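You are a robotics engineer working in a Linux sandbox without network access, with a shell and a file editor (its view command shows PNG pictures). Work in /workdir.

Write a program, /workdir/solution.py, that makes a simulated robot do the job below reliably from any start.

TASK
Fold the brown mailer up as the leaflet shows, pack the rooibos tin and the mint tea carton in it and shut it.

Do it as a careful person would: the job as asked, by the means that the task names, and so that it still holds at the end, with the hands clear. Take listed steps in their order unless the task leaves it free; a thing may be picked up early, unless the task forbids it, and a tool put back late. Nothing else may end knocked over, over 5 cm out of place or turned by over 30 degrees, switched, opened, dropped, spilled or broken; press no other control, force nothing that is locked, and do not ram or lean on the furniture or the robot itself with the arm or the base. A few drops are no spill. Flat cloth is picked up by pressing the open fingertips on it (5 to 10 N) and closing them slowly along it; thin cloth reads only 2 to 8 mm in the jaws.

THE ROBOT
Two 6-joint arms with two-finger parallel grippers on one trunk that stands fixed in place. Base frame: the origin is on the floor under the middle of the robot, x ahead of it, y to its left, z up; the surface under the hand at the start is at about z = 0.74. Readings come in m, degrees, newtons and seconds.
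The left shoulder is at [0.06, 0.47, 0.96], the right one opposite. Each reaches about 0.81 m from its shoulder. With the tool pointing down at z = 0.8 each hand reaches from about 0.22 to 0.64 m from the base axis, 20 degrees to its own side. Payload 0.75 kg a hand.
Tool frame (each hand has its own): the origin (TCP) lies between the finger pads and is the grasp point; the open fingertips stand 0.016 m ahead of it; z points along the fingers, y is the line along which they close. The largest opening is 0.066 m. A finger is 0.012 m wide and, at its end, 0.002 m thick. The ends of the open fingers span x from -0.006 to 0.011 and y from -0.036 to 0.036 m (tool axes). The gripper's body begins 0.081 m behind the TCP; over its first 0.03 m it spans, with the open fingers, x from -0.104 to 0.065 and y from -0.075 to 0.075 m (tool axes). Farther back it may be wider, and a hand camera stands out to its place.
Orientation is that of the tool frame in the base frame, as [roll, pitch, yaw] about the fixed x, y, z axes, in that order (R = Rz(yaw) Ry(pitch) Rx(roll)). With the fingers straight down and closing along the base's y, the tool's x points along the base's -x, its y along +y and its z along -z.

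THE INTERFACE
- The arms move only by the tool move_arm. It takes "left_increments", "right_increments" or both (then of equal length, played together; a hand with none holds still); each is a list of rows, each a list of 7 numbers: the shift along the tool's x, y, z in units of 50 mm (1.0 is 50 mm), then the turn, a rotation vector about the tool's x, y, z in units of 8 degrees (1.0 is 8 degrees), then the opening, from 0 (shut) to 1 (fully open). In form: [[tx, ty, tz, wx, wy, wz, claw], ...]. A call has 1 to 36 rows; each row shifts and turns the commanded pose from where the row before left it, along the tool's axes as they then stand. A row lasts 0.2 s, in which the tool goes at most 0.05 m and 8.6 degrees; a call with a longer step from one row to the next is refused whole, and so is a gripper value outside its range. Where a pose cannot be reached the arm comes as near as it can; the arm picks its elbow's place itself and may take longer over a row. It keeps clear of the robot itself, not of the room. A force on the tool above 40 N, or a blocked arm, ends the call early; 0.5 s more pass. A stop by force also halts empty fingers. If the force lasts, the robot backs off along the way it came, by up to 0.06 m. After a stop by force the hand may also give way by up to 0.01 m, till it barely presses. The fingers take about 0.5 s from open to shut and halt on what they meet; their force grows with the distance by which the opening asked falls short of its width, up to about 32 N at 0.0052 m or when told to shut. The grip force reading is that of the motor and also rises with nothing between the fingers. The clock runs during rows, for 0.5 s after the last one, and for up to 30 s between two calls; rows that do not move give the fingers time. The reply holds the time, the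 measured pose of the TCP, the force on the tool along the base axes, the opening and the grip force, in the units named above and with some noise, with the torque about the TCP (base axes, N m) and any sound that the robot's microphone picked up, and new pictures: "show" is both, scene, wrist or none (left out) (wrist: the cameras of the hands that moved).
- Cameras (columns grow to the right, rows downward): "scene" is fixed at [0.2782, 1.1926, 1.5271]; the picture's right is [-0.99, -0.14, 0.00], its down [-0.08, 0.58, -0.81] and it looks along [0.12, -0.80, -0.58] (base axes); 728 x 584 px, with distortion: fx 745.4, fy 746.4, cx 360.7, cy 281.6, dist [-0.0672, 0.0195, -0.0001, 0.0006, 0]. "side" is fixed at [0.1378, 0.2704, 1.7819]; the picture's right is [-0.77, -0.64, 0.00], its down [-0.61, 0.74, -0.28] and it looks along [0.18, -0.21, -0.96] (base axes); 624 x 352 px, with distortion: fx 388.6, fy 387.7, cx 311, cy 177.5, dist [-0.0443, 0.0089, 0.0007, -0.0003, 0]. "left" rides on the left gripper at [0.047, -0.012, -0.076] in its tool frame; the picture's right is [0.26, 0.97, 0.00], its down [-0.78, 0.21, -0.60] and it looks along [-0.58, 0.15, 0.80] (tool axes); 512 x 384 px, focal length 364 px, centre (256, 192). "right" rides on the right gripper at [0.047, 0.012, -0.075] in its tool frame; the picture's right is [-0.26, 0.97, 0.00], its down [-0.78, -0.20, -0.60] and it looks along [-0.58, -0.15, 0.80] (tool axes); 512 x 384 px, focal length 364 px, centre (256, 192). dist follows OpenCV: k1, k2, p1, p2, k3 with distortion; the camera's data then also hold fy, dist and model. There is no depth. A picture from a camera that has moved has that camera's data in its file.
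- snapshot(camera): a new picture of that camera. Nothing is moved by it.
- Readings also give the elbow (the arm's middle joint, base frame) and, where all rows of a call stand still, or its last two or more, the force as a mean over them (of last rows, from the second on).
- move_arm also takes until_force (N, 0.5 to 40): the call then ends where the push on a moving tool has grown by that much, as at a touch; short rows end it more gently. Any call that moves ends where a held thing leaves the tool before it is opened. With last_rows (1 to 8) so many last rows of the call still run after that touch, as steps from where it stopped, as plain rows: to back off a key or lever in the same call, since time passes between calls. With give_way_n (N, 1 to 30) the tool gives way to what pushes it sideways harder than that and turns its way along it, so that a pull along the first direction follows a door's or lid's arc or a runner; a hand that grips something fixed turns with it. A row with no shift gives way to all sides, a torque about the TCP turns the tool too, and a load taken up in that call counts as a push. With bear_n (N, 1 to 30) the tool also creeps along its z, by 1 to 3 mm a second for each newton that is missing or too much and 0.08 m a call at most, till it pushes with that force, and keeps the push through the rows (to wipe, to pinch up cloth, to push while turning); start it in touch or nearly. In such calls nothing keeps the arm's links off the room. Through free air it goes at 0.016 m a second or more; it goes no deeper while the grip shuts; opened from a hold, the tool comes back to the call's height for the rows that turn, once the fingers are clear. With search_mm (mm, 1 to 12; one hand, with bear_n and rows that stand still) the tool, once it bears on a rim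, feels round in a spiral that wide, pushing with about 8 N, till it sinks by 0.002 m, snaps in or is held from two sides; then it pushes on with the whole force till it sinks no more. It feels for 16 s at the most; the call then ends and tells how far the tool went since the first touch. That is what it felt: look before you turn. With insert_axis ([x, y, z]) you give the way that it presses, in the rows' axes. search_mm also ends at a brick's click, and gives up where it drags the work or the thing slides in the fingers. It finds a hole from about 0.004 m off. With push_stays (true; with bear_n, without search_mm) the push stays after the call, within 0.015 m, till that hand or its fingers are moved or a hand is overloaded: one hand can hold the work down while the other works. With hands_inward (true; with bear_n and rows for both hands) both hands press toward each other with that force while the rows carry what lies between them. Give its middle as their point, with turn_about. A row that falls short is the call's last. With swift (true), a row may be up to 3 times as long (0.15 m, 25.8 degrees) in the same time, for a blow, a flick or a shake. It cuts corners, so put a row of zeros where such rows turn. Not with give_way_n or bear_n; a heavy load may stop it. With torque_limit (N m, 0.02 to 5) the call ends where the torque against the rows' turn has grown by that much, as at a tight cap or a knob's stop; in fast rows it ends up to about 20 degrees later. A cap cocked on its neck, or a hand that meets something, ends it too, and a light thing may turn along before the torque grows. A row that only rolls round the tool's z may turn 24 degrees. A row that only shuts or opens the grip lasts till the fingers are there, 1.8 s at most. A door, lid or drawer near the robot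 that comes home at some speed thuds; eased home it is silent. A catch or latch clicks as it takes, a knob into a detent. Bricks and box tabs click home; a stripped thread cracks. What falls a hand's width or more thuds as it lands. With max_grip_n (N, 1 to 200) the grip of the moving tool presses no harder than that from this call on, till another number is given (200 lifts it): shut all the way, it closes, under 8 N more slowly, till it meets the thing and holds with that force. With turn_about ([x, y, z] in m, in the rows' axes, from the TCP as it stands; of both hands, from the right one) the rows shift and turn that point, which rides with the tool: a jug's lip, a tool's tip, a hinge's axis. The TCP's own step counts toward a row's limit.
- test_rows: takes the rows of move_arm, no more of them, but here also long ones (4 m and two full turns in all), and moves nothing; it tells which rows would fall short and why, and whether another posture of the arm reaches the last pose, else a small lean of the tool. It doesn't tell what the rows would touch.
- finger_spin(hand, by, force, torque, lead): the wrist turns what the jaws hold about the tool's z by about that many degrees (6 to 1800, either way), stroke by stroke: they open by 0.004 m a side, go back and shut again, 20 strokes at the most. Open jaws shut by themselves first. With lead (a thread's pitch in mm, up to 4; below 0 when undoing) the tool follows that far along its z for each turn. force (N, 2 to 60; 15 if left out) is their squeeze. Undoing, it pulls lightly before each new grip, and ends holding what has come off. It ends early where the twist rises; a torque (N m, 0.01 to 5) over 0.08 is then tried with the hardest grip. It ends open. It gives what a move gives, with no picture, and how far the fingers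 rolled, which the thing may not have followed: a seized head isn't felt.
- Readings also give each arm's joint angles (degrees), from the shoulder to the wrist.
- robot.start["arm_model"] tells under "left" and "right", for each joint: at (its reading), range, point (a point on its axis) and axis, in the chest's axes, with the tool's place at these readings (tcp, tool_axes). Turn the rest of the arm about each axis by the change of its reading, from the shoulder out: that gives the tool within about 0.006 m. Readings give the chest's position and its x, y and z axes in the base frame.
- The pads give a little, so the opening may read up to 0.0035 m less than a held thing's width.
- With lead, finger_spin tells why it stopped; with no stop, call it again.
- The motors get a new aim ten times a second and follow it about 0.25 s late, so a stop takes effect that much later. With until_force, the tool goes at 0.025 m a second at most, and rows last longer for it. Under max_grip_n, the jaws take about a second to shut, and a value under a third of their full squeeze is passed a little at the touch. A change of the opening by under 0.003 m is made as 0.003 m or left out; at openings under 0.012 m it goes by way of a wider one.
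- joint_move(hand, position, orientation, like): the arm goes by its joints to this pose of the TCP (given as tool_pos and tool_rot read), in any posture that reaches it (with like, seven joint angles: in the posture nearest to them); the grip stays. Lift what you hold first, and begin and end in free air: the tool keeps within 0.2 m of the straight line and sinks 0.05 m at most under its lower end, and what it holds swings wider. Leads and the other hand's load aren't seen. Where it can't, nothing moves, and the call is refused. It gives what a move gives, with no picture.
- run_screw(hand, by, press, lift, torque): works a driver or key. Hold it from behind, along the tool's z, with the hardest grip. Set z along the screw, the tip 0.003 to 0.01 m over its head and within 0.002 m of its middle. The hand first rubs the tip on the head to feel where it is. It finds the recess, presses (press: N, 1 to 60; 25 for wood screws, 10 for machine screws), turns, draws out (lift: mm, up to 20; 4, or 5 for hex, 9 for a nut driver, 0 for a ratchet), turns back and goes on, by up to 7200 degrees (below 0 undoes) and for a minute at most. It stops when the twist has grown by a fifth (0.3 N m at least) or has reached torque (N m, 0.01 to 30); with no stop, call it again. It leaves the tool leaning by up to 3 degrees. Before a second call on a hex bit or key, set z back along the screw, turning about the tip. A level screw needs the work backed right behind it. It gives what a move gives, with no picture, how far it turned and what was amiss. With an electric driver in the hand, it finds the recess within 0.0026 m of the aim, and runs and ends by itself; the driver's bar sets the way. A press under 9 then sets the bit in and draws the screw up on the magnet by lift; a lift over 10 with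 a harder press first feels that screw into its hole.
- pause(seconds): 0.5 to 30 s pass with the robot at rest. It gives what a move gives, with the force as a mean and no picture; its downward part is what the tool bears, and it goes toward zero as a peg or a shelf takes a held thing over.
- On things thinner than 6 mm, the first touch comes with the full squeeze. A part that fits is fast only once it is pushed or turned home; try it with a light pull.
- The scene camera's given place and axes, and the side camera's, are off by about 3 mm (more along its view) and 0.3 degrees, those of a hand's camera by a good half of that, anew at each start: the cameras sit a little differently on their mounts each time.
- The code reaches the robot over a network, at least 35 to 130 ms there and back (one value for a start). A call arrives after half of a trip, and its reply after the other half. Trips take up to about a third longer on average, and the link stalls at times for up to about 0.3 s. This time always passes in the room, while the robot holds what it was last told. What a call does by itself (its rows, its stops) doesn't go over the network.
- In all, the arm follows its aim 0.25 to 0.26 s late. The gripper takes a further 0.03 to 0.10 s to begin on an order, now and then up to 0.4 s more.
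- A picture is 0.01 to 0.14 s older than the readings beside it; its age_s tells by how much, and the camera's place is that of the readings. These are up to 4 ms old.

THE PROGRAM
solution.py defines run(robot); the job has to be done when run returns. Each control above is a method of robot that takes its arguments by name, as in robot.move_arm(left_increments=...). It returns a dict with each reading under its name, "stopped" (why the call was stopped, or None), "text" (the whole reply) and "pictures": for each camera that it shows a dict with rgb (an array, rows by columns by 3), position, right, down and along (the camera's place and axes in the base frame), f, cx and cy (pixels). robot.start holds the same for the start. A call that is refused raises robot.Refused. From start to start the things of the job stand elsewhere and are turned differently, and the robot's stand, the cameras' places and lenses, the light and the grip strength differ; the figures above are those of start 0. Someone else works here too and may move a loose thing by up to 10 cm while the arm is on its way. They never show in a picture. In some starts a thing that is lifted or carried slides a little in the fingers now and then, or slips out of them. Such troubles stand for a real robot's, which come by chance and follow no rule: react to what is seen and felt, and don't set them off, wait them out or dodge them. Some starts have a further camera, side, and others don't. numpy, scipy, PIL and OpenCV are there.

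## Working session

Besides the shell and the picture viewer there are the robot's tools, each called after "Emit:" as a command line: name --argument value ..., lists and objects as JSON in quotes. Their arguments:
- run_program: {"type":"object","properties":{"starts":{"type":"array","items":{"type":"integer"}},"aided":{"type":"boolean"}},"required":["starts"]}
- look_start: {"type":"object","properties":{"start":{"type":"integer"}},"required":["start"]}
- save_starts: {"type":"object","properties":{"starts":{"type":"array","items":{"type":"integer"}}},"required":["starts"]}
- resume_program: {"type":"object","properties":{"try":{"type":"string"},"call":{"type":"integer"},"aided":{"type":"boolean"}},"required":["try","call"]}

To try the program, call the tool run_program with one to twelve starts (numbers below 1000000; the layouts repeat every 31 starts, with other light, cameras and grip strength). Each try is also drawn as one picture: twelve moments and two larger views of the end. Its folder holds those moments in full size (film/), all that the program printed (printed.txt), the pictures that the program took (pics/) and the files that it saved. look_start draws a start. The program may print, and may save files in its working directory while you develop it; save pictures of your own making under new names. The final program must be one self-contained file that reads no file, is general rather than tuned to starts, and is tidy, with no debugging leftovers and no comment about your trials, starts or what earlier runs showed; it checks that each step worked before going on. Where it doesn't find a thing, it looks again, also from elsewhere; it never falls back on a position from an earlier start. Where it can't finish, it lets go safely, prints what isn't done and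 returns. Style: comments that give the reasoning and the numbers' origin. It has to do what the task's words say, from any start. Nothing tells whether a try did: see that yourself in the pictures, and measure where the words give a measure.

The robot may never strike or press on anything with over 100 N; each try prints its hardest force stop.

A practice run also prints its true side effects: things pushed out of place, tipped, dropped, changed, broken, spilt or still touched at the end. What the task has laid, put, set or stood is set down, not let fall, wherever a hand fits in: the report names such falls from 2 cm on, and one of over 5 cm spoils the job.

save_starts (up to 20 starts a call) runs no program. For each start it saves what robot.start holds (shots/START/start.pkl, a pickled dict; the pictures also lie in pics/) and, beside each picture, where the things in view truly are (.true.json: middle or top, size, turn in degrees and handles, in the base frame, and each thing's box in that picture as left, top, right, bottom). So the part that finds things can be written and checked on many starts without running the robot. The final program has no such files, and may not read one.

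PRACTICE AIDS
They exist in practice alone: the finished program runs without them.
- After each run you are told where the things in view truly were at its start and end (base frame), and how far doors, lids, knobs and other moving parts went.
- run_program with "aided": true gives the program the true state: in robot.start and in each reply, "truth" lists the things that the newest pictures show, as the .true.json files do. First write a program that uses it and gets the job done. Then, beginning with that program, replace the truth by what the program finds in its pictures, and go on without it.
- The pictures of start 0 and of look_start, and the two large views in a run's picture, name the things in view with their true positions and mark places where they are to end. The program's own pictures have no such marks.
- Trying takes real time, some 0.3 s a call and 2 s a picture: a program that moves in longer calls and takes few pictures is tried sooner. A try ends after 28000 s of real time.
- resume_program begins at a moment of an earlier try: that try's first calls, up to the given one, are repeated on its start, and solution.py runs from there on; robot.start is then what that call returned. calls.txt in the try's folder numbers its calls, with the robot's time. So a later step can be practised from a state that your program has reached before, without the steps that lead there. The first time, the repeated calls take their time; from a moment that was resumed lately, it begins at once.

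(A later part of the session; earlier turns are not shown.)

Emit:
run_program --starts '[184,185,186,187,188,189,190,191,192,193,194,195]'

```text
start 184: the program ran to its end; ended at 885 s after 346 calls; force stops 0; side effects: none; picture: runs/115_start184/film.png
truly, at the start (base frame, m): brown mailer middle [0.305, 0.089, 0.741], turned -114.0 degrees; rooibos tin middle [0.305, 0.388, 0.749], turned 151.0 degrees; brown mailer inside top [0.308, 0.087, 0.743], turned -114.0 degrees; mint tea carton middle [0.328, -0.229, 0.749], turned -1.0 degrees; brown mailer left inner wall middle [0.386, 0.271, 0.741], turned to 0.0 degrees (shut 90.0, open 0.0); brown mailer right back ear middle [0.335, -0.056, 0.741], turned to 0.0 degrees (shut 90.0, open 0.0); brown mailer right outer wall middle [0.252, -0.03, 0.741], turned to -0.0 degrees (shut 90.0, open 0.0); brown mailer left wall top middle [0.372, 0.239, 0.741], turned to 0.0 degrees (shut 90.0, open 0.0); brown mailer right wall top middle [0.238, -0.062, 0.741], turned to 0.0 degrees (shut 90.0, open 0.0); brown mailer left front ear middle [0.274, 0.233, 0.741], turned to -0.0 degrees (shut 90.0, open 0.0); brown mailer right inner wall middle [0.224, -0.093, 0.741], turned to 0.0 degrees (shut 90.0, open 0.0); brown mailer left outer wall middle [0.358, 0.207, 0.741], turned to -0.0 degrees (shut 90.0, open 0.0); brown mailer right lid wing middle [0.42, -0.083, 0.741], turned to 0.0 degrees (shut 90.0, open 0.0); brown mailer back wall middle [0.385, 0.053, 0.741], turned to -0.0 degrees (shut 90.0, open 0.0); brown mailer left back ear middle [0.433, 0.163, 0.741], turned to 0.0 degrees (shut 90.0, open 0.0); brown mailer lid middle [0.464, 0.018, 0.741], turned to -0.0 degrees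 (shut 90.0, open 0.0)
truly, at the end (base frame, m): brown mailer middle [0.377, -0.007, 0.741], turned -92.0 degrees; rooibos tin middle [0.382, 0.029, 0.752], turned -1.0 degrees; brown mailer inside top [0.381, -0.007, 0.743], turned -92.0 degrees; mint tea carton middle [0.38, -0.048, 0.752], turned 179.0 degrees; brown mailer right wall top middle [0.374, -0.102, 0.805], turned to 81.0 degrees (shut 90.0, open 0.0); brown mailer left wall top middle [0.38, 0.088, 0.805], turned to 88.5 degrees (shut 90.0, open 0.0); brown mailer right outer wall middle [0.373, -0.106, 0.773], turned to 89.6 degrees (shut 90.0, open 0.0); brown mailer right back ear middle [0.404, -0.103, 0.771], turned to 89.5 degrees (shut 90.0, open 0.0); brown mailer right inner wall middle [0.374, -0.098, 0.775], turned to 98.3 degrees (shut 90.0, open 0.0); brown mailer left outer wall middle [0.38, 0.091, 0.773], turned to 89.6 degrees (shut 90.0, open 0.0); brown mailer right lid wing middle [0.375, -0.091, 0.779], turned to 98.2 degrees (shut 90.0, open 0.0); brown mailer left front ear middle [0.348, 0.089, 0.772], turned to 89.5 degrees (shut 90.0, open 0.0); brown mailer left inner wall middle [0.379, 0.084, 0.774], turned to 90.8 degrees (shut 90.0, open 0.0); brown mailer left back ear middle [0.41, 0.087, 0.771], turned to 89.5 degrees (shut 90.0, open 0.0); brown mailer left lid wing middle [0.38, 0.076, 0.779], turned to 98.4 degrees (shut 90.0, open 0.0); thick post middle [0.305, -0.448, 0.808], turned -90.0 degrees
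truly, parts that move: brown mailer left inner wall turns from 90 (shut) to 0 (open) degrees: 0 at the start, 0 to 108.8 on the way, 90.8 at the end; brown mailer right back ear turns from 90 (shut) to 0 (open) degrees: 0 at the start, -13.2 to 172 on the way, 89.5 at the end; brown mailer right outer wall turns from 90 (shut) to 0 (open) degrees: -0 at the start, -0 to 91 on the way, 89.6 at the end; brown mailer left wall top turns from 90 (shut) to 0 (open) degrees: 0 at the start, -0.1 to 98.5 on the way, 88.5 at the end; brown mailer right wall top turns from 90 (shut) to 0 (open) degrees: 0 at the start, -0.1 to 83.9 on the way, 81 at the end; brown mailer left front ear turns from 90 (shut) to 0 (open) degrees: -0 at the start, -40.6 to 172 on the way, 89.5 at the end; brown mailer right inner wall turns from 90 (shut) to 0 (open) degrees: 0 at the start, -0.1 to 105.9 on the way, 98.3 at the end; brown mailer left outer wall turns from 90 (shut) to 0 (open) degrees: -0 at the start, -0 to 90.6 on the way, 89.6 at the end
done: the mailer is folded, packed and shut

start 185: the program ran to its end; ended at 861 s after 324 calls; force stops 0; side effects: none; picture: runs/115_start185/film.png
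truly, at the start (base frame, m): brown mailer middle [0.377, -0.146, 0.741], turned -103.0 degrees; rooibos tin middle [0.321, 0.265, 0.749], turned 64.0 degrees; brown mailer inside top [0.381, -0.147, 0.743], turned -103.0 degrees; mint tea carton middle [0.473, -0.399, 0.749], turned -134.0 degrees; brown mailer left front ear middle [0.32, -0.009, 0.741], turned to -0.0 degrees (shut 90.0, open 0.0); brown mailer left wall top middle [0.414, 0.015, 0.741], turned to 0.0 degrees (shut 90.0, open 0.0); brown mailer left outer wall middle [0.406, -0.019, 0.741], turned to -0.0 degrees (shut 90.0, open 0.0); brown mailer left inner wall middle [0.422, 0.048, 0.741], turned to 0.0 degrees (shut 90.0, open 0.0); brown mailer right back ear middle [0.434, -0.282, 0.741], turned to 0.0 degrees (shut 90.0, open 0.0); brown mailer right lid wing middle [0.522, -0.293, 0.741], turned to 0.0 degrees (shut 90.0, open 0.0); brown mailer right outer wall middle [0.347, -0.272, 0.741], turned to -0.0 degrees (shut 90.0, open 0.0); brown mailer right wall top middle [0.34, -0.306, 0.741], turned to 0.0 degrees (shut 90.0, open 0.0); brown mailer left back ear middle [0.489, -0.049, 0.741], turned to 0.0 degrees (shut 90.0, open 0.0); brown mailer right inner wall middle [0.332, -0.34, 0.741], turned to 0.0 degrees (shut 90.0, open 0.0); brown mailer front wall middle [0.292, -0.126, 0.741], turned to 0.0 degrees (shut 90.0, open 0.0); brown mailer back wall middle [0.463, -0.166, 0.741], turned to -0.0 degrees (shut 90.0, open 0.0)
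truly, at the end (base frame, m): brown mailer middle [0.373, -0.009, 0.741], turned -91.0 degrees; rooibos tin middle [0.376, 0.024, 0.752], turned 180.0 degrees; brown mailer inside top [0.377, -0.009, 0.743], turned -91.0 degrees; mint tea carton middle [0.375, -0.047, 0.752], turned -179.0 degrees; brown mailer right wall top middle [0.371, -0.104, 0.805], turned to 88.6 degrees (shut 90.0, open 0.0); brown mailer left wall top middle [0.374, 0.087, 0.804], turned to 90.7 degrees (shut 90.0, open 0.0); brown mailer right outer wall middle [0.371, -0.107, 0.773], turned to 89.6 degrees (shut 90.0, open 0.0); brown mailer right back ear middle [0.402, -0.104, 0.771], turned to 89.5 degrees (shut 90.0, open 0.0); brown mailer right inner wall middle [0.371, -0.1, 0.774], turned to 90.7 degrees (shut 90.0, open 0.0); brown mailer left outer wall middle [0.374, 0.09, 0.773], turned to 89.6 degrees (shut 90.0, open 0.0); brown mailer right front ear middle [0.339, -0.103, 0.772], turned to 89.5 degrees (shut 90.0, open 0.0); brown mailer right lid wing middle [0.373, -0.092, 0.779], turned to 98.1 degrees (shut 90.0, open 0.0); brown mailer left inner wall middle [0.374, 0.083, 0.773], turned to 88.6 degrees (shut 90.0, open 0.0); brown mailer left front ear middle [0.342, 0.087, 0.772], turned to 89.5 degrees (shut 90.0, open 0.0); brown mailer left back ear middle [0.405, 0.086, 0.771], turned to 89.5 degrees (shut 90.0, open 0.0); brown mailer left lid wing middle [0.375, 0.075, 0.779], turned to 97.7 degrees (shut 90.0, open 0.0)
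truly, parts that move: brown mailer left front ear turns from 90 (shut) to 0 (open) degrees: -0 at the start, -34.7 to 172 on the way, 89.5 at the end; brown mailer left wall top turns from 90 (shut) to 0 (open) degrees: 0 at the start, -0.1 to 98.4 on the way, 90.7 at the end; brown mailer left outer wall turns from 90 (shut) to 0 (open) degrees: -0 at the start, -0.1 to 90.6 on the way, 89.6 at the end; brown mailer left inner wall turns from 90 (shut) to 0 (open) degrees: 0 at the start, 0 to 107.9 on the way, 88.6 at the end; brown mailer right back ear turns from 90 (shut) to 0 (open) degrees: 0 at the start, -13.5 to 172 on the way, 89.5 at the end; brown mailer right lid wing turns from 90 (shut) to 0 (open) degrees: 0 at the start, 0 to 172 on the way, 98.1 at the end; brown mailer right outer wall turns from 90 (shut) to 0 (open) degrees: -0 at the start, -0.1 to 90.8 on the way, 89.6 at the end; brown mailer right wall top turns from 90 (shut) to 0 (open) degrees: 0 at the start, -0.1 to 93.9 on the way, 88.6 at the end
done: the mailer is folded, packed and shut

start 186: the program ran to its end; ended at 876 s after 316 calls; force stops 0; side effects: none; picture: runs/115_start186/film.png
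truly, at the start (base frame, m): brown mailer middle [0.282, 0.124, 0.741], turned -98.0 degrees; rooibos tin middle [0.331, 0.43, 0.749], turned 171.0 degrees; brown mailer inside top [0.286, 0.123, 0.743], turned -98.0 degrees; mint tea carton middle [0.333, -0.242, 0.749], turned -3.0 degrees; brown mailer right back ear middle [0.351, -0.007, 0.741], turned to 0.0 degrees (shut 90.0, open 0.0); brown mailer right wall top middle [0.259, -0.04, 0.741], turned to 0.0 degrees (shut 90.0, open 0.0); brown mailer right outer wall middle [0.264, -0.005, 0.741], turned to -0.0 degrees (shut 90.0, open 0.0); brown mailer right lid wing middle [0.44, -0.01, 0.741], turned to 0.0 degrees (shut 90.0, open 0.0); brown mailer right inner wall middle [0.255, -0.074, 0.741], turned to 0.0 degrees (shut 90.0, open 0.0); brown mailer back wall middle [0.37, 0.111, 0.741], turned to -0.0 degrees (shut 90.0, open 0.0); brown mailer left inner wall middle [0.31, 0.321, 0.741], turned to 0.0 degrees (shut 90.0, open 0.0); brown mailer lid middle [0.455, 0.099, 0.741], turned to -0.0 degrees (shut 90.0, open 0.0); brown mailer left wall top middle [0.305, 0.287, 0.741], turned to 0.0 degrees (shut 90.0, open 0.0); brown mailer left back ear middle [0.385, 0.23, 0.741], turned to 0.0 degrees (shut 90.0, open 0.0); brown mailer left outer wall middle [0.3, 0.252, 0.741], turned to -0.0 degrees (shut 90.0, open 0.0); brown mailer left lid wing middle [0.471, 0.208, 0.741], turned to 0.0 degrees (shut 90.0, open 0.0)
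truly, at the end (base frame, m): brown mailer middle [0.378, -0.007, 0.741], turned -93.0 degrees; rooibos tin middle [0.385, 0.03, 0.752], turned -4.0 degrees; brown mailer inside top [0.382, -0.007, 0.743], turned -93.0 degrees; mint tea carton middle [0.378, -0.044, 0.752], turned 177.0 degrees; brown mailer right wall top middle [0.372, -0.102, 0.805], turned to 83.3 degrees (shut 90.0, open 0.0); brown mailer left wall top middle [0.383, 0.088, 0.805], turned to 88.4 degrees (shut 90.0, open 0.0); brown mailer right outer wall middle [0.372, -0.106, 0.773], turned to 89.6 degrees (shut 90.0, open 0.0); brown mailer left outer wall middle [0.383, 0.091, 0.773], turned to 89.6 degrees (shut 90.0, open 0.0); brown mailer right back ear middle [0.403, -0.104, 0.771], turned to 89.5 degrees (shut 90.0, open 0.0); brown mailer right inner wall middle [0.372, -0.099, 0.774], turned to 96.0 degrees (shut 90.0, open 0.0); brown mailer left front ear middle [0.351, 0.089, 0.772], turned to 89.6 degrees (shut 90.0, open 0.0); brown mailer left inner wall middle [0.383, 0.084, 0.774], turned to 91.0 degrees (shut 90.0, open 0.0); brown mailer right lid wing middle [0.374, -0.091, 0.779], turned to 98.0 degrees (shut 90.0, open 0.0); brown mailer left back ear middle [0.414, 0.086, 0.771], turned to 89.5 degrees (shut 90.0, open 0.0); brown mailer left lid wing middle [0.383, 0.076, 0.779], turned to 98.3 degrees (shut 90.0, open 0.0); thick post middle [0.305, -0.448, 0.808], turned -90.0 degrees
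truly, parts that move: brown mailer right back ear turns from 90 (shut) to 0 (open) degrees: 0 at the start, -11.4 to 172 on the way, 89.5 at the end; brown mailer right wall top turns from 90 (shut) to 0 (open) degrees: 0 at the start, -0.8 to 95.1 on the way, 83.3 at the end; brown mailer right outer wall turns from 90 (shut) to 0 (open) degrees: -0 at the start, -0.1 to 91.1 on the way, 89.6 at the end; brown mailer right lid wing turns from 90 (shut) to 0 (open) degrees: 0 at the start, 0 to 172 on the way, 98 at the end; brown mailer right inner wall turns from 90 (shut) to 0 (open) degrees: 0 at the start, -0.1 to 108.6 on the way, 96 at the end; brown mailer back wall turns from 90 (shut) to 0 (open) degrees: -0 at the start, -0.1 to 146.2 on the way, 90.9 at the end; brown mailer left inner wall turns from 90 (shut) to 0 (open) degrees: 0 at the start, -0.1 to 107.5 on the way, 91 at the end; brown mailer lid turns from 90 (shut) to 0 (open) degrees: -0 at the start, -3.5 to 91.5 on the way, 91.5 at the end
done: the mailer is folded, packed and shut

start 187: the program ran to its end; ended at 866 s after 335 calls; force stops 0; side effects: none; picture: runs/115_start187/film.png
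truly, at the start (base frame, m): brown mailer middle [0.319, -0.058, 0.741], turned -105.0 degrees; rooibos tin middle [0.275, 0.24, 0.749], turned 85.0 degrees; brown mailer inside top [0.323, -0.059, 0.743], turned -105.0 degrees; mint tea carton middle [0.473, -0.326, 0.749], turned 26.0 degrees; brown mailer right lid wing middle [0.46, -0.209, 0.741], turned to 0.0 degrees (shut 90.0, open 0.0); brown mailer left wall top middle [0.36, 0.101, 0.741], turned to 0.0 degrees (shut 90.0, open 0.0); brown mailer right back ear middle [0.372, -0.196, 0.741], turned to 0.0 degrees (shut 90.0, open 0.0); brown mailer left outer wall middle [0.352, 0.067, 0.741], turned to -0.0 degrees (shut 90.0, open 0.0); brown mailer left inner wall middle [0.369, 0.134, 0.741], turned to 0.0 degrees (shut 90.0, open 0.0); brown mailer left front ear middle [0.265, 0.08, 0.741], turned to -0.0 degrees (shut 90.0, open 0.0); brown mailer left back ear middle [0.433, 0.036, 0.741], turned to 0.0 degrees (shut 90.0, open 0.0); brown mailer right inner wall middle [0.269, -0.251, 0.741], turned to 0.0 degrees (shut 90.0, open 0.0); brown mailer right wall top middle [0.277, -0.218, 0.741], turned to 0.0 degrees (shut 90.0, open 0.0); brown mailer right outer wall middle [0.286, -0.184, 0.741], turned to -0.0 degrees (shut 90.0, open 0.0); brown mailer lid middle [0.488, -0.102, 0.741], turned to -0.0 degrees (shut 90.0, open 0.0); brown mailer front wall middle [0.234, -0.036, 0.741], turned to 0.0 degrees (shut 90.0, open 0.0)
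truly, at the end (base frame, m): brown mailer middle [0.375, -0.005, 0.741], turned -92.0 degrees; rooibos tin middle [0.383, 0.03, 0.752], turned 179.0 degrees; brown mailer inside top [0.379, -0.006, 0.743], turned -92.0 degrees; mint tea carton middle [0.377, -0.044, 0.752], turned 180.0 degrees; brown mailer right wall top middle [0.372, -0.101, 0.805], turned to 80.4 degrees (shut 90.0, open 0.0); brown mailer left wall top middle [0.378, 0.09, 0.805], turned to 80.5 degrees (shut 90.0, open 0.0); brown mailer right outer wall middle [0.372, -0.104, 0.773], turned to 89.6 degrees (shut 90.0, open 0.0); brown mailer right back ear middle [0.403, -0.101, 0.771], turned to 89.5 degrees (shut 90.0, open 0.0); brown mailer right inner wall middle [0.373, -0.097, 0.775], turned to 98.9 degrees (shut 90.0, open 0.0); brown mailer left outer wall middle [0.378, 0.093, 0.773], turned to 89.6 degrees (shut 90.0, open 0.0); brown mailer right front ear middle [0.341, -0.1, 0.772], turned to 89.5 degrees (shut 90.0, open 0.0); brown mailer right lid wing middle [0.374, -0.091, 0.779], turned to 93.7 degrees (shut 90.0, open 0.0); brown mailer left inner wall middle [0.378, 0.086, 0.775], turned to 98.8 degrees (shut 90.0, open 0.0); brown mailer left front ear middle [0.346, 0.091, 0.772], turned to 89.5 degrees (shut 90.0, open 0.0); brown mailer left back ear middle [0.409, 0.089, 0.771], turned to 89.5 degrees (shut 90.0, open 0.0); brown mailer left lid wing middle [0.379, 0.08, 0.779], turned to 93.7 degrees (shut 90.0, open 0.0)
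truly, parts that move: brown mailer right lid wing turns from 90 (shut) to 0 (open) degrees: 0 at the start, -0.3 to 165.3 on the way, 93.7 at the end; brown mailer left wall top turns from 90 (shut) to 0 (open) degrees: 0 at the start, -0.1 to 98.6 on the way, 80.5 at the end; brown mailer right back ear turns from 90 (shut) to 0 (open) degrees: 0 at the start, -12.3 to 172 on the way, 89.5 at the end; brown mailer left outer wall turns from 90 (shut) to 0 (open) degrees: -0 at the start, -0 to 90.5 on the way, 89.6 at the end; brown mailer left inner wall turns from 90 (shut) to 0 (open) degrees: 0 at the start, 0 to 102.4 on the way, 98.8 at the end; brown mailer left front ear turns from 90 (shut) to 0 (open) degrees: -0 at the start, -35.6 to 165.1 on the way, 89.5 at the end; brown mailer left back ear turns from 90 (shut) to 0 (open) degrees: 0 at the start, -24.7 to 166.4 on the way, 89.5 at the end; brown mailer right inner wall turns from 90 (shut) to 0 (open) degrees: 0 at the start, -0.1 to 108.3 on the way, 98.9 at the end
done: the mailer is folded, packed and shut

start 188: the program ran to its end; ended at 896 s after 334 calls; force stops 0; side effects: none; picture: runs/115_start188/film.png
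truly, at the start (base frame, m): brown mailer middle [0.322, -0.033, 0.741], turned -61.0 degrees; rooibos tin middle [0.361, 0.34, 0.749], turned 55.0 degrees; brown mailer inside top [0.325, -0.031, 0.743], turned -61.0 degrees; mint tea carton middle [0.502, -0.291, 0.749], turned 86.0 degrees; brown mailer left back ear middle [0.339, 0.114, 0.741], turned to 0.0 degrees (shut 90.0, open 0.0); brown mailer left lid wing middle [0.421, 0.149, 0.741], turned to 0.0 degrees (shut 90.0, open 0.0); brown mailer left outer wall middle [0.258, 0.081, 0.741], turned to -0.0 degrees (shut 90.0, open 0.0); brown mailer left wall top middle [0.241, 0.111, 0.741], turned to 0.0 degrees (shut 90.0, open 0.0); brown mailer left inner wall middle [0.225, 0.141, 0.741], turned to 0.0 degrees (shut 90.0, open 0.0); brown mailer back wall middle [0.399, 0.01, 0.741], turned to -0.0 degrees (shut 90.0, open 0.0); brown mailer lid middle [0.474, 0.052, 0.741], turned to -0.0 degrees (shut 90.0, open 0.0); brown mailer left front ear middle [0.188, 0.029, 0.741], turned to -0.0 degrees (shut 90.0, open 0.0); brown mailer tuck flap middle [0.546, 0.092, 0.741], turned to -0.0 degrees (shut 90.0, open 0.0); brown mailer right front ear middle [0.305, -0.18, 0.741], turned to -0.0 degrees (shut 90.0, open 0.0); brown mailer front wall middle [0.245, -0.076, 0.741], turned to 0.0 degrees (shut 90.0, open 0.0); brown mailer right outer wall middle [0.385, -0.146, 0.741], turned to -0.0 degrees (shut 90.0, open 0.0)
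truly, at the end (base frame, m): brown mailer middle [0.376, -0.009, 0.741], turned -91.0 degrees; rooibos tin middle [0.384, 0.027, 0.752], turned 0.0 degrees; brown mailer inside top [0.38, -0.009, 0.743], turned -91.0 degrees; mint tea carton middle [0.381, -0.044, 0.752], turned 1.0 degrees; brown mailer right wall top middle [0.375, -0.104, 0.805], turned to 86.5 degrees (shut 90.0, open 0.0); brown mailer left wall top middle [0.377, 0.087, 0.805], turned to 89.5 degrees (shut 90.0, open 0.0); brown mailer right outer wall middle [0.375, -0.107, 0.773], turned to 89.6 degrees (shut 90.0, open 0.0); brown mailer right inner wall middle [0.375, -0.1, 0.774], turned to 92.8 degrees (shut 90.0, open 0.0); brown mailer left outer wall middle [0.377, 0.09, 0.773], turned to 89.6 degrees (shut 90.0, open 0.0); brown mailer right back ear middle [0.406, -0.104, 0.771], turned to 89.5 degrees (shut 90.0, open 0.0); brown mailer right front ear middle [0.343, -0.103, 0.772], turned to 89.5 degrees (shut 90.0, open 0.0); brown mailer right lid wing middle [0.377, -0.092, 0.779], turned to 98.1 degrees (shut 90.0, open 0.0); brown mailer left inner wall middle [0.377, 0.083, 0.774], turned to 89.9 degrees (shut 90.0, open 0.0); brown mailer left front ear middle [0.345, 0.087, 0.772], turned to 89.5 degrees (shut 90.0, open 0.0); brown mailer left back ear middle [0.408, 0.086, 0.771], turned to 89.5 degrees (shut 90.0, open 0.0); brown mailer left lid wing middle [0.378, 0.076, 0.779], turned to 95.8 degrees (shut 90.0, open 0.0)
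truly, parts that move: brown mailer left back ear turns from 90 (shut) to 0 (open) degrees: 0 at the start, -27.8 to 172 on the way, 89.5 at the end; brown mailer left lid wing turns from 90 (shut) to 0 (open) degrees: 0 at the start, -17.6 to 168.3 on the way, 95.8 at the end; brown mailer left outer wall turns from 90 (shut) to 0 (open) degrees: -0 at the start, -0 to 90.6 on the way, 89.6 at the end; brown mailer left wall top turns from 90 (shut) to 0 (open) degrees: 0 at the start, -0.1 to 98.2 on the way, 89.5 at the end; brown mailer left inner wall turns from 90 (shut) to 0 (open) degrees: 0 at the start, 0 to 108.8 on the way, 89.9 at the end; brown mailer back wall turns from 90 (shut) to 0 (open) degrees: -0 at the start, -0.1 to 148.1 on the way, 90.9 at the end; brown mailer lid turns from 90 (shut) to 0 (open) degrees: -0 at the start, -6.6 to 91.5 on the way, 91.5 at the end; brown mailer left front ear turns from 90 (shut) to 0 (open) degrees: -0 at the start, -36.1 to 172 on the way, 89.5 at the end
trouble: the mint tea carton is no longer under the hand
done: the mailer is folded, packed and shut

start 189: the program ran to its end; ended at 881 s after 331 calls; force stops 1, the hardest at 40 N; side effects: none; picture: runs/115_start189/film.png
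truly, at the start (base frame, m): brown mailer middle [0.276, -0.098, 0.741], turned -118.0 degrees; rooibos tin middle [0.405, 0.172, 0.749], turned -31.0 degrees; brown mailer inside top [0.28, -0.1, 0.743], turned -118.0 degrees; mint tea carton middle [0.392, -0.418, 0.749], turned 130.0 degrees; brown mailer left outer wall middle [0.338, 0.016, 0.741], turned to -0.0 degrees (shut 90.0, open 0.0); brown mailer left wall top middle [0.355, 0.047, 0.741], turned to 0.0 degrees (shut 90.0, open 0.0); brown mailer left inner wall middle [0.371, 0.077, 0.741], turned to 0.0 degrees (shut 90.0, open 0.0); brown mailer left back ear middle [0.409, -0.034, 0.741], turned to 0.0 degrees (shut 90.0, open 0.0); brown mailer left front ear middle [0.257, 0.049, 0.741], turned to -0.0 degrees (shut 90.0, open 0.0); brown mailer back wall middle [0.354, -0.14, 0.741], turned to -0.0 degrees (shut 90.0, open 0.0); brown mailer left lid wing middle [0.482, -0.084, 0.741], turned to 0.0 degrees (shut 90.0, open 0.0); brown mailer front wall middle [0.199, -0.056, 0.741], turned to 0.0 degrees (shut 90.0, open 0.0); brown mailer right lid wing middle [0.377, -0.278, 0.741], turned to 0.0 degrees (shut 90.0, open 0.0); brown mailer lid middle [0.43, -0.181, 0.741], turned to -0.0 degrees (shut 90.0, open 0.0); thick post middle [0.305, -0.648, 0.808], turned -90.0 degrees; brown mailer right back ear middle [0.295, -0.245, 0.741], turned to 0.0 degrees (shut 90.0, open 0.0)
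truly, at the end (base frame, m): brown mailer middle [0.374, -0.009, 0.741], turned -90.0 degrees; rooibos tin middle [0.38, 0.027, 0.752], turned -180.0 degrees; brown mailer inside top [0.378, -0.009, 0.743], turned -90.0 degrees; mint tea carton middle [0.378, -0.049, 0.752], turned -179.0 degrees; brown mailer right wall top middle [0.373, -0.104, 0.805], turned to 83.5 degrees (shut 90.0, open 0.0); brown mailer left wall top middle [0.374, 0.086, 0.804], turned to 92.3 degrees (shut 90.0, open 0.0); brown mailer right outer wall middle [0.373, -0.108, 0.773], turned to 89.6 degrees (shut 90.0, open 0.0); brown mailer right inner wall middle [0.373, -0.1, 0.774], turned to 95.8 degrees (shut 90.0, open 0.0); brown mailer right back ear middle [0.404, -0.104, 0.771], turned to 89.5 degrees (shut 90.0, open 0.0); brown mailer left outer wall middle [0.374, 0.09, 0.773], turned to 89.6 degrees (shut 90.0, open 0.0); brown mailer right lid wing middle [0.375, -0.093, 0.779], turned to 98.5 degrees (shut 90.0, open 0.0); brown mailer left inner wall middle [0.374, 0.082, 0.773], turned to 87.0 degrees (shut 90.0, open 0.0); brown mailer left back ear middle [0.405, 0.086, 0.771], turned to 89.5 degrees (shut 90.0, open 0.0); brown mailer left front ear middle [0.342, 0.086, 0.772], turned to 89.5 degrees (shut 90.0, open 0.0); brown mailer left lid wing middle [0.375, 0.075, 0.779], turned to 97.2 degrees (shut 90.0, open 0.0); brown mailer lid middle [0.374, -0.009, 0.802], turned to 91.5 degrees (shut 90.0, open 0.0)
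truly, parts that move: brown mailer left outer wall turns from 90 (shut) to 0 (open) degrees: -0 at the start, -0 to 90.6 on the way, 89.6 at the end; brown mailer left wall top turns from 90 (shut) to 0 (open) degrees: 0 at the start, -0.1 to 98.1 on the way, 92.3 at the end; brown mailer left inner wall turns from 90 (shut) to 0 (open) degrees: 0 at the start, 0 to 103.6 on the way, 87 at the end; brown mailer left back ear turns from 90 (shut) to 0 (open) degrees: 0 at the start, -24.8 to 172 on the way, 89.5 at the end; brown mailer left front ear turns from 90 (shut) to 0 (open) degrees: -0 at the start, -31.6 to 172 on the way, 89.5 at the end; brown mailer back wall turns from 90 (shut) to 0 (open) degrees: -0 at the start, -0.1 to 146.7 on the way, 90.9 at the end; brown mailer left lid wing turns from 90 (shut) to 0 (open) degrees: 0 at the start, -17.5 to 172 on the way, 97.2 at the end; brown mailer front wall turns from 90 (shut) to 0 (open) degrees: 0 at the start, 0 to 147.9 on the way, 89.4 at the end
trouble: the rooibos tin is no longer under the hand
done: the mailer is folded, packed and shut

start 190: the program ran to its end; ended at 918 s after 350 calls; force stops 0; side effects: none; picture: runs/115_start190/film.png
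truly, at the start (base frame, m): brown mailer middle [0.312, -0.03, 0.741], turned -113.0 degrees; rooibos tin middle [0.482, 0.321, 0.749], turned -158.0 degrees; brown mailer inside top [0.316, -0.032, 0.743], turned -113.0 degrees; mint tea carton middle [0.253, -0.307, 0.749], turned -173.0 degrees; brown mailer right lid wing middle [0.429, -0.2, 0.741], turned to 0.0 degrees (shut 90.0, open 0.0); brown mailer right back ear middle [0.344, -0.174, 0.741], turned to 0.0 degrees (shut 90.0, open 0.0); brown mailer lid middle [0.473, -0.099, 0.741], turned to -0.0 degrees (shut 90.0, open 0.0); brown mailer left outer wall middle [0.364, 0.089, 0.741], turned to -0.0 degrees (shut 90.0, open 0.0); brown mailer left wall top middle [0.377, 0.121, 0.741], turned to 0.0 degrees (shut 90.0, open 0.0); brown mailer tuck flap middle [0.548, -0.132, 0.741], turned to -0.0 degrees (shut 90.0, open 0.0); brown mailer left front ear middle [0.28, 0.114, 0.741], turned to -0.0 degrees (shut 90.0, open 0.0); brown mailer left inner wall middle [0.391, 0.153, 0.741], turned to 0.0 degrees (shut 90.0, open 0.0); brown mailer back wall middle [0.393, -0.065, 0.741], turned to -0.0 degrees (shut 90.0, open 0.0); brown mailer right wall top middle [0.247, -0.181, 0.741], turned to 0.0 degrees (shut 90.0, open 0.0); brown mailer right outer wall middle [0.261, -0.149, 0.741], turned to -0.0 degrees (shut 90.0, open 0.0); brown mailer left back ear middle [0.439, 0.046, 0.741], turned to 0.0 degrees (shut 90.0, open 0.0)
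truly, at the end (base frame, m): brown mailer middle [0.377, -0.005, 0.741], turned -92.0 degrees; rooibos tin middle [0.385, 0.029, 0.752], turned 178.0 degrees; brown mailer inside top [0.381, -0.005, 0.743], turned -92.0 degrees; mint tea carton middle [0.386, -0.043, 0.752], turned 0.0 degrees; brown mailer right wall top middle [0.374, -0.1, 0.805], turned to 81.6 degrees (shut 90.0, open 0.0); brown mailer left wall top middle [0.38, 0.09, 0.805], turned to 81.5 degrees (shut 90.0, open 0.0); brown mailer right outer wall middle [0.374, -0.104, 0.773], turned to 89.6 degrees (shut 90.0, open 0.0); brown mailer right back ear middle [0.405, -0.101, 0.771], turned to 89.5 degrees (shut 90.0, open 0.0); brown mailer right inner wall middle [0.374, -0.097, 0.775], turned to 97.7 degrees (shut 90.0, open 0.0); brown mailer left outer wall middle [0.38, 0.093, 0.773], turned to 89.6 degrees (shut 90.0, open 0.0); brown mailer right front ear middle [0.343, -0.099, 0.772], turned to 89.5 degrees (shut 90.0, open 0.0); brown mailer right lid wing middle [0.376, -0.089, 0.779], turned to 98.7 degrees (shut 90.0, open 0.0); brown mailer left front ear middle [0.348, 0.091, 0.772], turned to 89.5 degrees (shut 90.0, open 0.0); brown mailer left inner wall middle [0.38, 0.086, 0.775], turned to 97.8 degrees (shut 90.0, open 0.0); brown mailer left back ear middle [0.411, 0.089, 0.771], turned to 89.5 degrees (shut 90.0, open 0.0); brown mailer left lid wing middle [0.381, 0.078, 0.779], turned to 98.0 degrees (shut 90.0, open 0.0)
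truly, parts that move: brown mailer right lid wing turns from 90 (shut) to 0 (open) degrees: 0 at the start, -0.1 to 172 on the way, 98.7 at the end; brown mailer right back ear turns from 90 (shut) to 0 (open) degrees: 0 at the start, -13.2 to 172 on the way, 89.5 at the end; brown mailer lid turns from 90 (shut) to 0 (open) degrees: -0 at the start, -3.9 to 91.5 on the way, 91.5 at the end; brown mailer left outer wall turns from 90 (shut) to 0 (open) degrees: -0 at the start, -0.1 to 90.6 on the way, 89.6 at the end; brown mailer left wall top turns from 90 (shut) to 0 (open) degrees: 0 at the start, -0.2 to 98.1 on the way, 81.5 at the end; brown mailer tuck flap turns from 90 (shut) to 0 (open) degrees: -0 at the start, -0 to 113.2 on the way, 88.1 at the end; brown mailer left front ear turns from 90 (shut) to 0 (open) degrees: -0 at the start, -34.7 to 172 on the way, 89.5 at the end; brown mailer left inner wall turns from 90 (shut) to 0 (open) degrees: 0 at the start, 0 to 107.5 on the way, 97.8 at the end
trouble: the rooibos tin is no longer under the hand
done: the mailer is folded, packed and shut

start 191: the program ran to its end; ended at 936 s after 357 calls; force stops 0; side effects: none; picture: runs/115_start191/film.png
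truly, at the start (base frame, m): brown mailer middle [0.319, -0.059, 0.741], turned -86.0 degrees; rooibos tin middle [0.387, 0.291, 0.749], turned 49.0 degrees; brown mailer inside top [0.323, -0.059, 0.743], turned -86.0 degrees; mint tea carton middle [0.462, -0.34, 0.749], turned 59.0 degrees; brown mailer left outer wall middle [0.31, 0.07, 0.741], turned to -0.0 degrees (shut 90.0, open 0.0); brown mailer left back ear middle [0.397, 0.066, 0.741], turned to 0.0 degrees (shut 90.0, open 0.0); brown mailer left wall top middle [0.307, 0.105, 0.741], turned to 0.0 degrees (shut 90.0, open 0.0); brown mailer left inner wall middle [0.305, 0.139, 0.741], turned to 0.0 degrees (shut 90.0, open 0.0); brown mailer left front ear middle [0.224, 0.054, 0.741], turned to -0.0 degrees (shut 90.0, open 0.0); brown mailer left lid wing middle [0.485, 0.063, 0.741], turned to 0.0 degrees (shut 90.0, open 0.0); brown mailer back wall middle [0.407, -0.053, 0.741], turned to -0.0 degrees (shut 90.0, open 0.0); brown mailer right inner wall middle [0.332, -0.258, 0.741], turned to 0.0 degrees (shut 90.0, open 0.0); brown mailer right wall top middle [0.33, -0.224, 0.741], turned to 0.0 degrees (shut 90.0, open 0.0); brown mailer right outer wall middle [0.327, -0.189, 0.741], turned to -0.0 degrees (shut 90.0, open 0.0); brown mailer right back ear middle [0.413, -0.173, 0.741], turned to 0.0 degrees (shut 90.0, open 0.0); brown mailer front wall middle [0.231, -0.065, 0.741], turned to 0.0 degrees (shut 90.0, open 0.0)
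truly, at the end (base frame, m): brown mailer middle [0.369, 0.001, 0.741], turned -90.0 degrees; rooibos tin middle [0.375, 0.038, 0.752], turned -1.0 degrees; brown mailer inside top [0.373, 0.001, 0.743], turned -90.0 degrees; mint tea carton middle [0.375, -0.037, 0.752], turned 1.0 degrees; brown mailer left wall top middle [0.369, 0.096, 0.805], turned to 81.7 degrees (shut 90.0, open 0.0); brown mailer right wall top middle [0.369, -0.094, 0.805], turned to 81.4 degrees (shut 90.0, open 0.0); brown mailer left outer wall middle [0.369, 0.1, 0.773], turned to 89.6 degrees (shut 90.0, open 0.0); brown mailer right outer wall middle [0.369, -0.097, 0.773], turned to 89.6 degrees (shut 90.0, open 0.0); brown mailer left back ear middle [0.4, 0.096, 0.771], turned to 89.5 degrees (shut 90.0, open 0.0); brown mailer left inner wall middle [0.369, 0.093, 0.775], turned to 97.6 degrees (shut 90.0, open 0.0); brown mailer left front ear middle [0.338, 0.096, 0.772], turned to 89.5 degrees (shut 90.0, open 0.0); brown mailer left lid wing middle [0.37, 0.086, 0.779], turned to 95.0 degrees (shut 90.0, open 0.0); brown mailer right inner wall middle [0.369, -0.09, 0.775], turned to 97.9 degrees (shut 90.0, open 0.0); brown mailer right front ear middle [0.337, -0.094, 0.772], turned to 89.5 degrees (shut 90.0, open 0.0); brown mailer right back ear middle [0.4, -0.094, 0.771], turned to 89.5 degrees (shut 90.0, open 0.0); brown mailer right lid wing middle [0.37, -0.082, 0.779], turned to 98.6 degrees (shut 90.0, open 0.0)
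truly, parts that move: brown mailer left outer wall turns from 90 (shut) to 0 (open) degrees: -0 at the start, -0 to 90.6 on the way, 89.6 at the end; brown mailer left back ear turns from 90 (shut) to 0 (open) degrees: 0 at the start, -27.8 to 172 on the way, 89.5 at the end; brown mailer left wall top turns from 90 (shut) to 0 (open) degrees: 0 at the start, -0.1 to 98.4 on the way, 81.7 at the end; brown mailer left inner wall turns from 90 (shut) to 0 (open) degrees: 0 at the start, 0 to 108.4 on the way, 97.6 at the end; brown mailer left front ear turns from 90 (shut) to 0 (open) degrees: -0 at the start, -36.5 to 172 on the way, 89.5 at the end; brown mailer left lid wing turns from 90 (shut) to 0 (open) degrees: 0 at the start, -15.6 to 167.2 on the way, 95 at the end; brown mailer back wall turns from 90 (shut) to 0 (open) degrees: -0 at the start, -0.1 to 147.7 on the way, 90.9 at the end; brown mailer right inner wall turns from 90 (shut) to 0 (open) degrees: 0 at the start, -0.2 to 107.5 on the way, 97.9 at the end
trouble: the mint tea carton is no longer under the hand
done: the mailer is folded, packed and shut

start 192: the program ran to its end; ended at 896 s after 350 calls; force stops 0; side effects: none; picture: runs/115_start192/film.png
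truly, at the start (base frame, m): brown mailer middle [0.307, -0.007, 0.741], turned -73.0 degrees; rooibos tin middle [0.368, 0.352, 0.749], turned 49.0 degrees; brown mailer inside top [0.31, -0.006, 0.743], turned -73.0 degrees; mint tea carton middle [0.287, -0.315, 0.749], turned 172.0 degrees; brown mailer right front ear middle [0.259, -0.147, 0.741], turned to -0.0 degrees (shut 90.0, open 0.0); brown mailer left outer wall middle [0.268, 0.117, 0.741], turned to -0.0 degrees (shut 90.0, open 0.0); brown mailer left wall top middle [0.258, 0.15, 0.741], turned to 0.0 degrees (shut 90.0, open 0.0); brown mailer right outer wall middle [0.345, -0.131, 0.741], turned to -0.0 degrees (shut 90.0, open 0.0); brown mailer left back ear middle [0.354, 0.133, 0.741], turned to 0.0 degrees (shut 90.0, open 0.0); brown mailer right wall top middle [0.355, -0.165, 0.741], turned to 0.0 degrees (shut 90.0, open 0.0); brown mailer front wall middle [0.223, -0.033, 0.741], turned to 0.0 degrees (shut 90.0, open 0.0); brown mailer left inner wall middle [0.248, 0.183, 0.741], turned to 0.0 degrees (shut 90.0, open 0.0); brown mailer left front ear middle [0.188, 0.082, 0.741], turned to -0.0 degrees (shut 90.0, open 0.0); brown mailer right inner wall middle [0.365, -0.197, 0.741], turned to 0.0 degrees (shut 90.0, open 0.0); brown mailer back wall middle [0.391, 0.019, 0.741], turned to -0.0 degrees (shut 90.0, open 0.0); brown mailer right back ear middle [0.425, -0.096, 0.741], turned to 0.0 degrees (shut 90.0, open 0.0)
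truly, at the end (base frame, m): brown mailer middle [0.384, -0.009, 0.741], turned -94.0 degrees; rooibos tin middle [0.388, 0.026, 0.752], turned -3.0 degrees; brown mailer inside top [0.388, -0.009, 0.743], turned -94.0 degrees; mint tea carton middle [0.387, -0.047, 0.752], turned -3.0 degrees; brown mailer right wall top middle [0.378, -0.104, 0.805], turned to 82.4 degrees (shut 90.0, open 0.0); brown mailer left wall top middle [0.39, 0.086, 0.805], turned to 84.4 degrees (shut 90.0, open 0.0); brown mailer right outer wall middle [0.377, -0.107, 0.773], turned to 89.6 degrees (shut 90.0, open 0.0); brown mailer right back ear middle [0.409, -0.106, 0.771], turned to 89.5 degrees (shut 90.0, open 0.0); brown mailer right inner wall middle [0.378, -0.1, 0.774], turned to 96.9 degrees (shut 90.0, open 0.0); brown mailer left outer wall middle [0.39, 0.09, 0.773], turned to 89.6 degrees (shut 90.0, open 0.0); brown mailer right front ear middle [0.346, -0.102, 0.772], turned to 89.5 degrees (shut 90.0, open 0.0); brown mailer right lid wing middle [0.38, -0.092, 0.779], turned to 98.3 degrees (shut 90.0, open 0.0); brown mailer left front ear middle [0.358, 0.088, 0.772], turned to 89.5 degrees (shut 90.0, open 0.0); brown mailer left inner wall middle [0.39, 0.083, 0.774], turned to 94.9 degrees (shut 90.0, open 0.0); brown mailer left back ear middle [0.421, 0.084, 0.771], turned to 89.5 degrees (shut 90.0, open 0.0); brown mailer left lid wing middle [0.39, 0.075, 0.779], turned to 98.3 degrees (shut 90.0, open 0.0)
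truly, parts that move: brown mailer right front ear turns from 90 (shut) to 0 (open) degrees: -0 at the start, -43.3 to 172 on the way, 89.5 at the end; brown mailer left outer wall turns from 90 (shut) to 0 (open) degrees: -0 at the start, -0 to 90.6 on the way, 89.6 at the end; brown mailer left wall top turns from 90 (shut) to 0 (open) degrees: 0 at the start, -0.2 to 98.5 on the way, 84.4 at the end; brown mailer right outer wall turns from 90 (shut) to 0 (open) degrees: -0 at the start, -0 to 90.9 on the way, 89.6 at the end; brown mailer left back ear turns from 90 (shut) to 0 (open) degrees: 0 at the start, -25.7 to 172 on the way, 89.5 at the end; brown mailer right wall top turns from 90 (shut) to 0 (open) degrees: 0 at the start, -0.1 to 96.4 on the way, 82.4 at the end; brown mailer front wall turns from 90 (shut) to 0 (open) degrees: 0 at the start, 0 to 150.6 on the way, 89.4 at the end; brown mailer left inner wall turns from 90 (shut) to 0 (open) degrees: 0 at the start, -0.2 to 111.1 on the way, 94.9 at the end
done: the mailer is folded, packed and shut

start 193: the program ran to its end; ended at 918 s after 349 calls; force stops 1, the hardest at 40 N; side effects: none; picture: runs/115_start193/film.png
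truly, at the start (base frame, m): brown mailer middle [0.33, 0.035, 0.741], turned -118.0 degrees; rooibos tin middle [0.23, 0.249, 0.749], turned 11.0 degrees; brown mailer inside top [0.333, 0.033, 0.743], turned -118.0 degrees; mint tea carton middle [0.245, -0.286, 0.749], turned 89.0 degrees; brown mailer left front ear middle [0.31, 0.181, 0.741], turned to -0.0 degrees (shut 90.0, open 0.0); brown mailer left wall top middle [0.407, 0.18, 0.741], turned to 0.0 degrees (shut 90.0, open 0.0); brown mailer left inner wall middle [0.424, 0.21, 0.741], turned to 0.0 degrees (shut 90.0, open 0.0); brown mailer left outer wall middle [0.391, 0.149, 0.741], turned to -0.0 degrees (shut 90.0, open 0.0); brown mailer left back ear middle [0.463, 0.1, 0.741], turned to 0.0 degrees (shut 90.0, open 0.0); brown mailer right back ear middle [0.349, -0.112, 0.741], turned to 0.0 degrees (shut 90.0, open 0.0); brown mailer front wall middle [0.252, 0.076, 0.741], turned to 0.0 degrees (shut 90.0, open 0.0); brown mailer right wall top middle [0.252, -0.111, 0.741], turned to 0.0 degrees (shut 90.0, open 0.0); brown mailer right outer wall middle [0.268, -0.08, 0.741], turned to -0.0 degrees (shut 90.0, open 0.0); brown mailer right inner wall middle [0.236, -0.141, 0.741], turned to 0.0 degrees (shut 90.0, open 0.0); brown mailer right lid wing middle [0.432, -0.145, 0.741], turned to 0.0 degrees (shut 90.0, open 0.0); brown mailer back wall middle [0.407, -0.007, 0.741], turned to -0.0 degrees (shut 90.0, open 0.0)
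truly, at the end (base frame, m): brown mailer middle [0.377, -0.005, 0.741], turned -90.0 degrees; brown mailer inside top [0.381, -0.005, 0.743], turned -90.0 degrees; mint tea carton middle [0.38, -0.041, 0.752], turned -178.0 degrees; brown mailer right wall top middle [0.377, -0.1, 0.805], turned to 80.6 degrees (shut 90.0, open 0.0); brown mailer left wall top middle [0.376, 0.09, 0.805], turned to 81.7 degrees (shut 90.0, open 0.0); brown mailer right outer wall middle [0.377, -0.104, 0.773], turned to 89.6 degrees (shut 90.0, open 0.0); brown mailer right inner wall middle [0.377, -0.096, 0.775], turned to 98.7 degrees (shut 90.0, open 0.0); brown mailer right back ear middle [0.408, -0.1, 0.771], turned to 89.5 degrees (shut 90.0, open 0.0); brown mailer left outer wall middle [0.376, 0.094, 0.773], turned to 89.6 degrees (shut 90.0, open 0.0); brown mailer right front ear middle [0.345, -0.1, 0.772], turned to 89.5 degrees (shut 90.0, open 0.0); brown mailer right lid wing middle [0.378, -0.088, 0.779], turned to 98.6 degrees (shut 90.0, open 0.0); brown mailer left inner wall middle [0.376, 0.086, 0.775], turned to 97.6 degrees (shut 90.0, open 0.0); brown mailer left back ear middle [0.407, 0.09, 0.771], turned to 89.5 degrees (shut 90.0, open 0.0); brown mailer left front ear middle [0.344, 0.09, 0.772], turned to 89.5 degrees (shut 90.0, open 0.0); brown mailer left lid wing middle [0.377, 0.079, 0.779], turned to 98.2 degrees (shut 90.0, open 0.0); brown mailer lid middle [0.377, -0.005, 0.802], turned to 91.5 degrees (shut 90.0, open 0.0)
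truly, parts that move: brown mailer left front ear turns from 90 (shut) to 0 (open) degrees: -0 at the start, -36.4 to 172 on the way, 89.5 at the end; brown mailer left wall top turns from 90 (shut) to 0 (open) degrees: 0 at the start, -0.1 to 98.1 on the way, 81.7 at the end; brown mailer left inner wall turns from 90 (shut) to 0 (open) degrees: 0 at the start, 0 to 106.4 on the way, 97.6 at the end; brown mailer left outer wall turns from 90 (shut) to 0 (open) degrees: -0 at the start, -0.1 to 90.6 on the way, 89.6 at the end; brown mailer left back ear turns from 90 (shut) to 0 (open) degrees: 0 at the start, -28.5 to 172 on the way, 89.5 at the end; brown mailer right back ear turns from 90 (shut) to 0 (open) degrees: 0 at the start, -14.7 to 172 on the way, 89.5 at the end; brown mailer front wall turns from 90 (shut) to 0 (open) degrees: 0 at the start, 0 to 148.9 on the way, 89.4 at the end; brown mailer right wall top turns from 90 (shut) to 0 (open) degrees: 0 at the start, -0.3 to 90.8 on the way, 80.6 at the end
trouble: stopped in row 27 (right hand): the force on the tool passed its limit at 40 N (the readings are from after the stop); the commanded pose is now the measured one
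done: the mailer is folded, packed and shut

start 194: the program ran to its end; ended at 887 s after 340 calls; force stops 0; side effects: none; picture: runs/115_start194/film.png
truly, at the start (base frame, m): brown mailer middle [0.336, -0.042, 0.741], turned -116.0 degrees; rooibos tin middle [0.239, 0.307, 0.749], turned 78.0 degrees; brown mailer inside top [0.339, -0.044, 0.743], turned -116.0 degrees; mint tea carton middle [0.342, -0.293, 0.749], turned 42.0 degrees; brown mailer right outer wall middle [0.278, -0.159, 0.741], turned to -0.0 degrees (shut 90.0, open 0.0); brown mailer right back ear middle [0.36, -0.188, 0.741], turned to 0.0 degrees (shut 90.0, open 0.0); brown mailer right wall top middle [0.263, -0.19, 0.741], turned to 0.0 degrees (shut 90.0, open 0.0); brown mailer right inner wall middle [0.248, -0.221, 0.741], turned to 0.0 degrees (shut 90.0, open 0.0); brown mailer right front ear middle [0.205, -0.112, 0.741], turned to -0.0 degrees (shut 90.0, open 0.0); brown mailer back wall middle [0.415, -0.081, 0.741], turned to -0.0 degrees (shut 90.0, open 0.0); brown mailer right lid wing middle [0.444, -0.219, 0.741], turned to 0.0 degrees (shut 90.0, open 0.0); brown mailer front wall middle [0.257, -0.003, 0.741], turned to 0.0 degrees (shut 90.0, open 0.0); brown mailer left front ear middle [0.311, 0.104, 0.741], turned to -0.0 degrees (shut 90.0, open 0.0); brown mailer lid middle [0.492, -0.12, 0.741], turned to -0.0 degrees (shut 90.0, open 0.0); brown mailer left outer wall middle [0.393, 0.074, 0.741], turned to -0.0 degrees (shut 90.0, open 0.0); brown mailer left wall top middle [0.409, 0.106, 0.741], turned to 0.0 degrees (shut 90.0, open 0.0)
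truly, at the end (base frame, m): brown mailer middle [0.368, -0.006, 0.741], turned -92.0 degrees; rooibos tin middle [0.375, 0.029, 0.752], turned 178.0 degrees; brown mailer inside top [0.372, -0.006, 0.743], turned -92.0 degrees; mint tea carton middle [0.374, -0.045, 0.752], turned 179.0 degrees; brown mailer right wall top middle [0.365, -0.101, 0.805], turned to 86.6 degrees (shut 90.0, open 0.0); brown mailer left wall top middle [0.372, 0.089, 0.805], turned to 87.5 degrees (shut 90.0, open 0.0); brown mailer right outer wall middle [0.365, -0.105, 0.773], turned to 89.6 degrees (shut 90.0, open 0.0); brown mailer left outer wall middle [0.372, 0.092, 0.773], turned to 89.6 degrees (shut 90.0, open 0.0); brown mailer right back ear middle [0.396, -0.102, 0.771], turned to 89.5 degrees (shut 90.0, open 0.0); brown mailer right inner wall middle [0.365, -0.097, 0.774], turned to 92.7 degrees (shut 90.0, open 0.0); brown mailer left front ear middle [0.34, 0.09, 0.772], turned to 89.5 degrees (shut 90.0, open 0.0); brown mailer left inner wall middle [0.371, 0.085, 0.774], turned to 91.8 degrees (shut 90.0, open 0.0); brown mailer right lid wing middle [0.367, -0.09, 0.779], turned to 98.1 degrees (shut 90.0, open 0.0); brown mailer left back ear middle [0.403, 0.088, 0.771], turned to 89.5 degrees (shut 90.0, open 0.0); brown mailer left lid wing middle [0.372, 0.078, 0.779], turned to 98.1 degrees (shut 90.0, open 0.0); brown mailer lid middle [0.369, -0.006, 0.802], turned to 91.5 degrees (shut 90.0, open 0.0)
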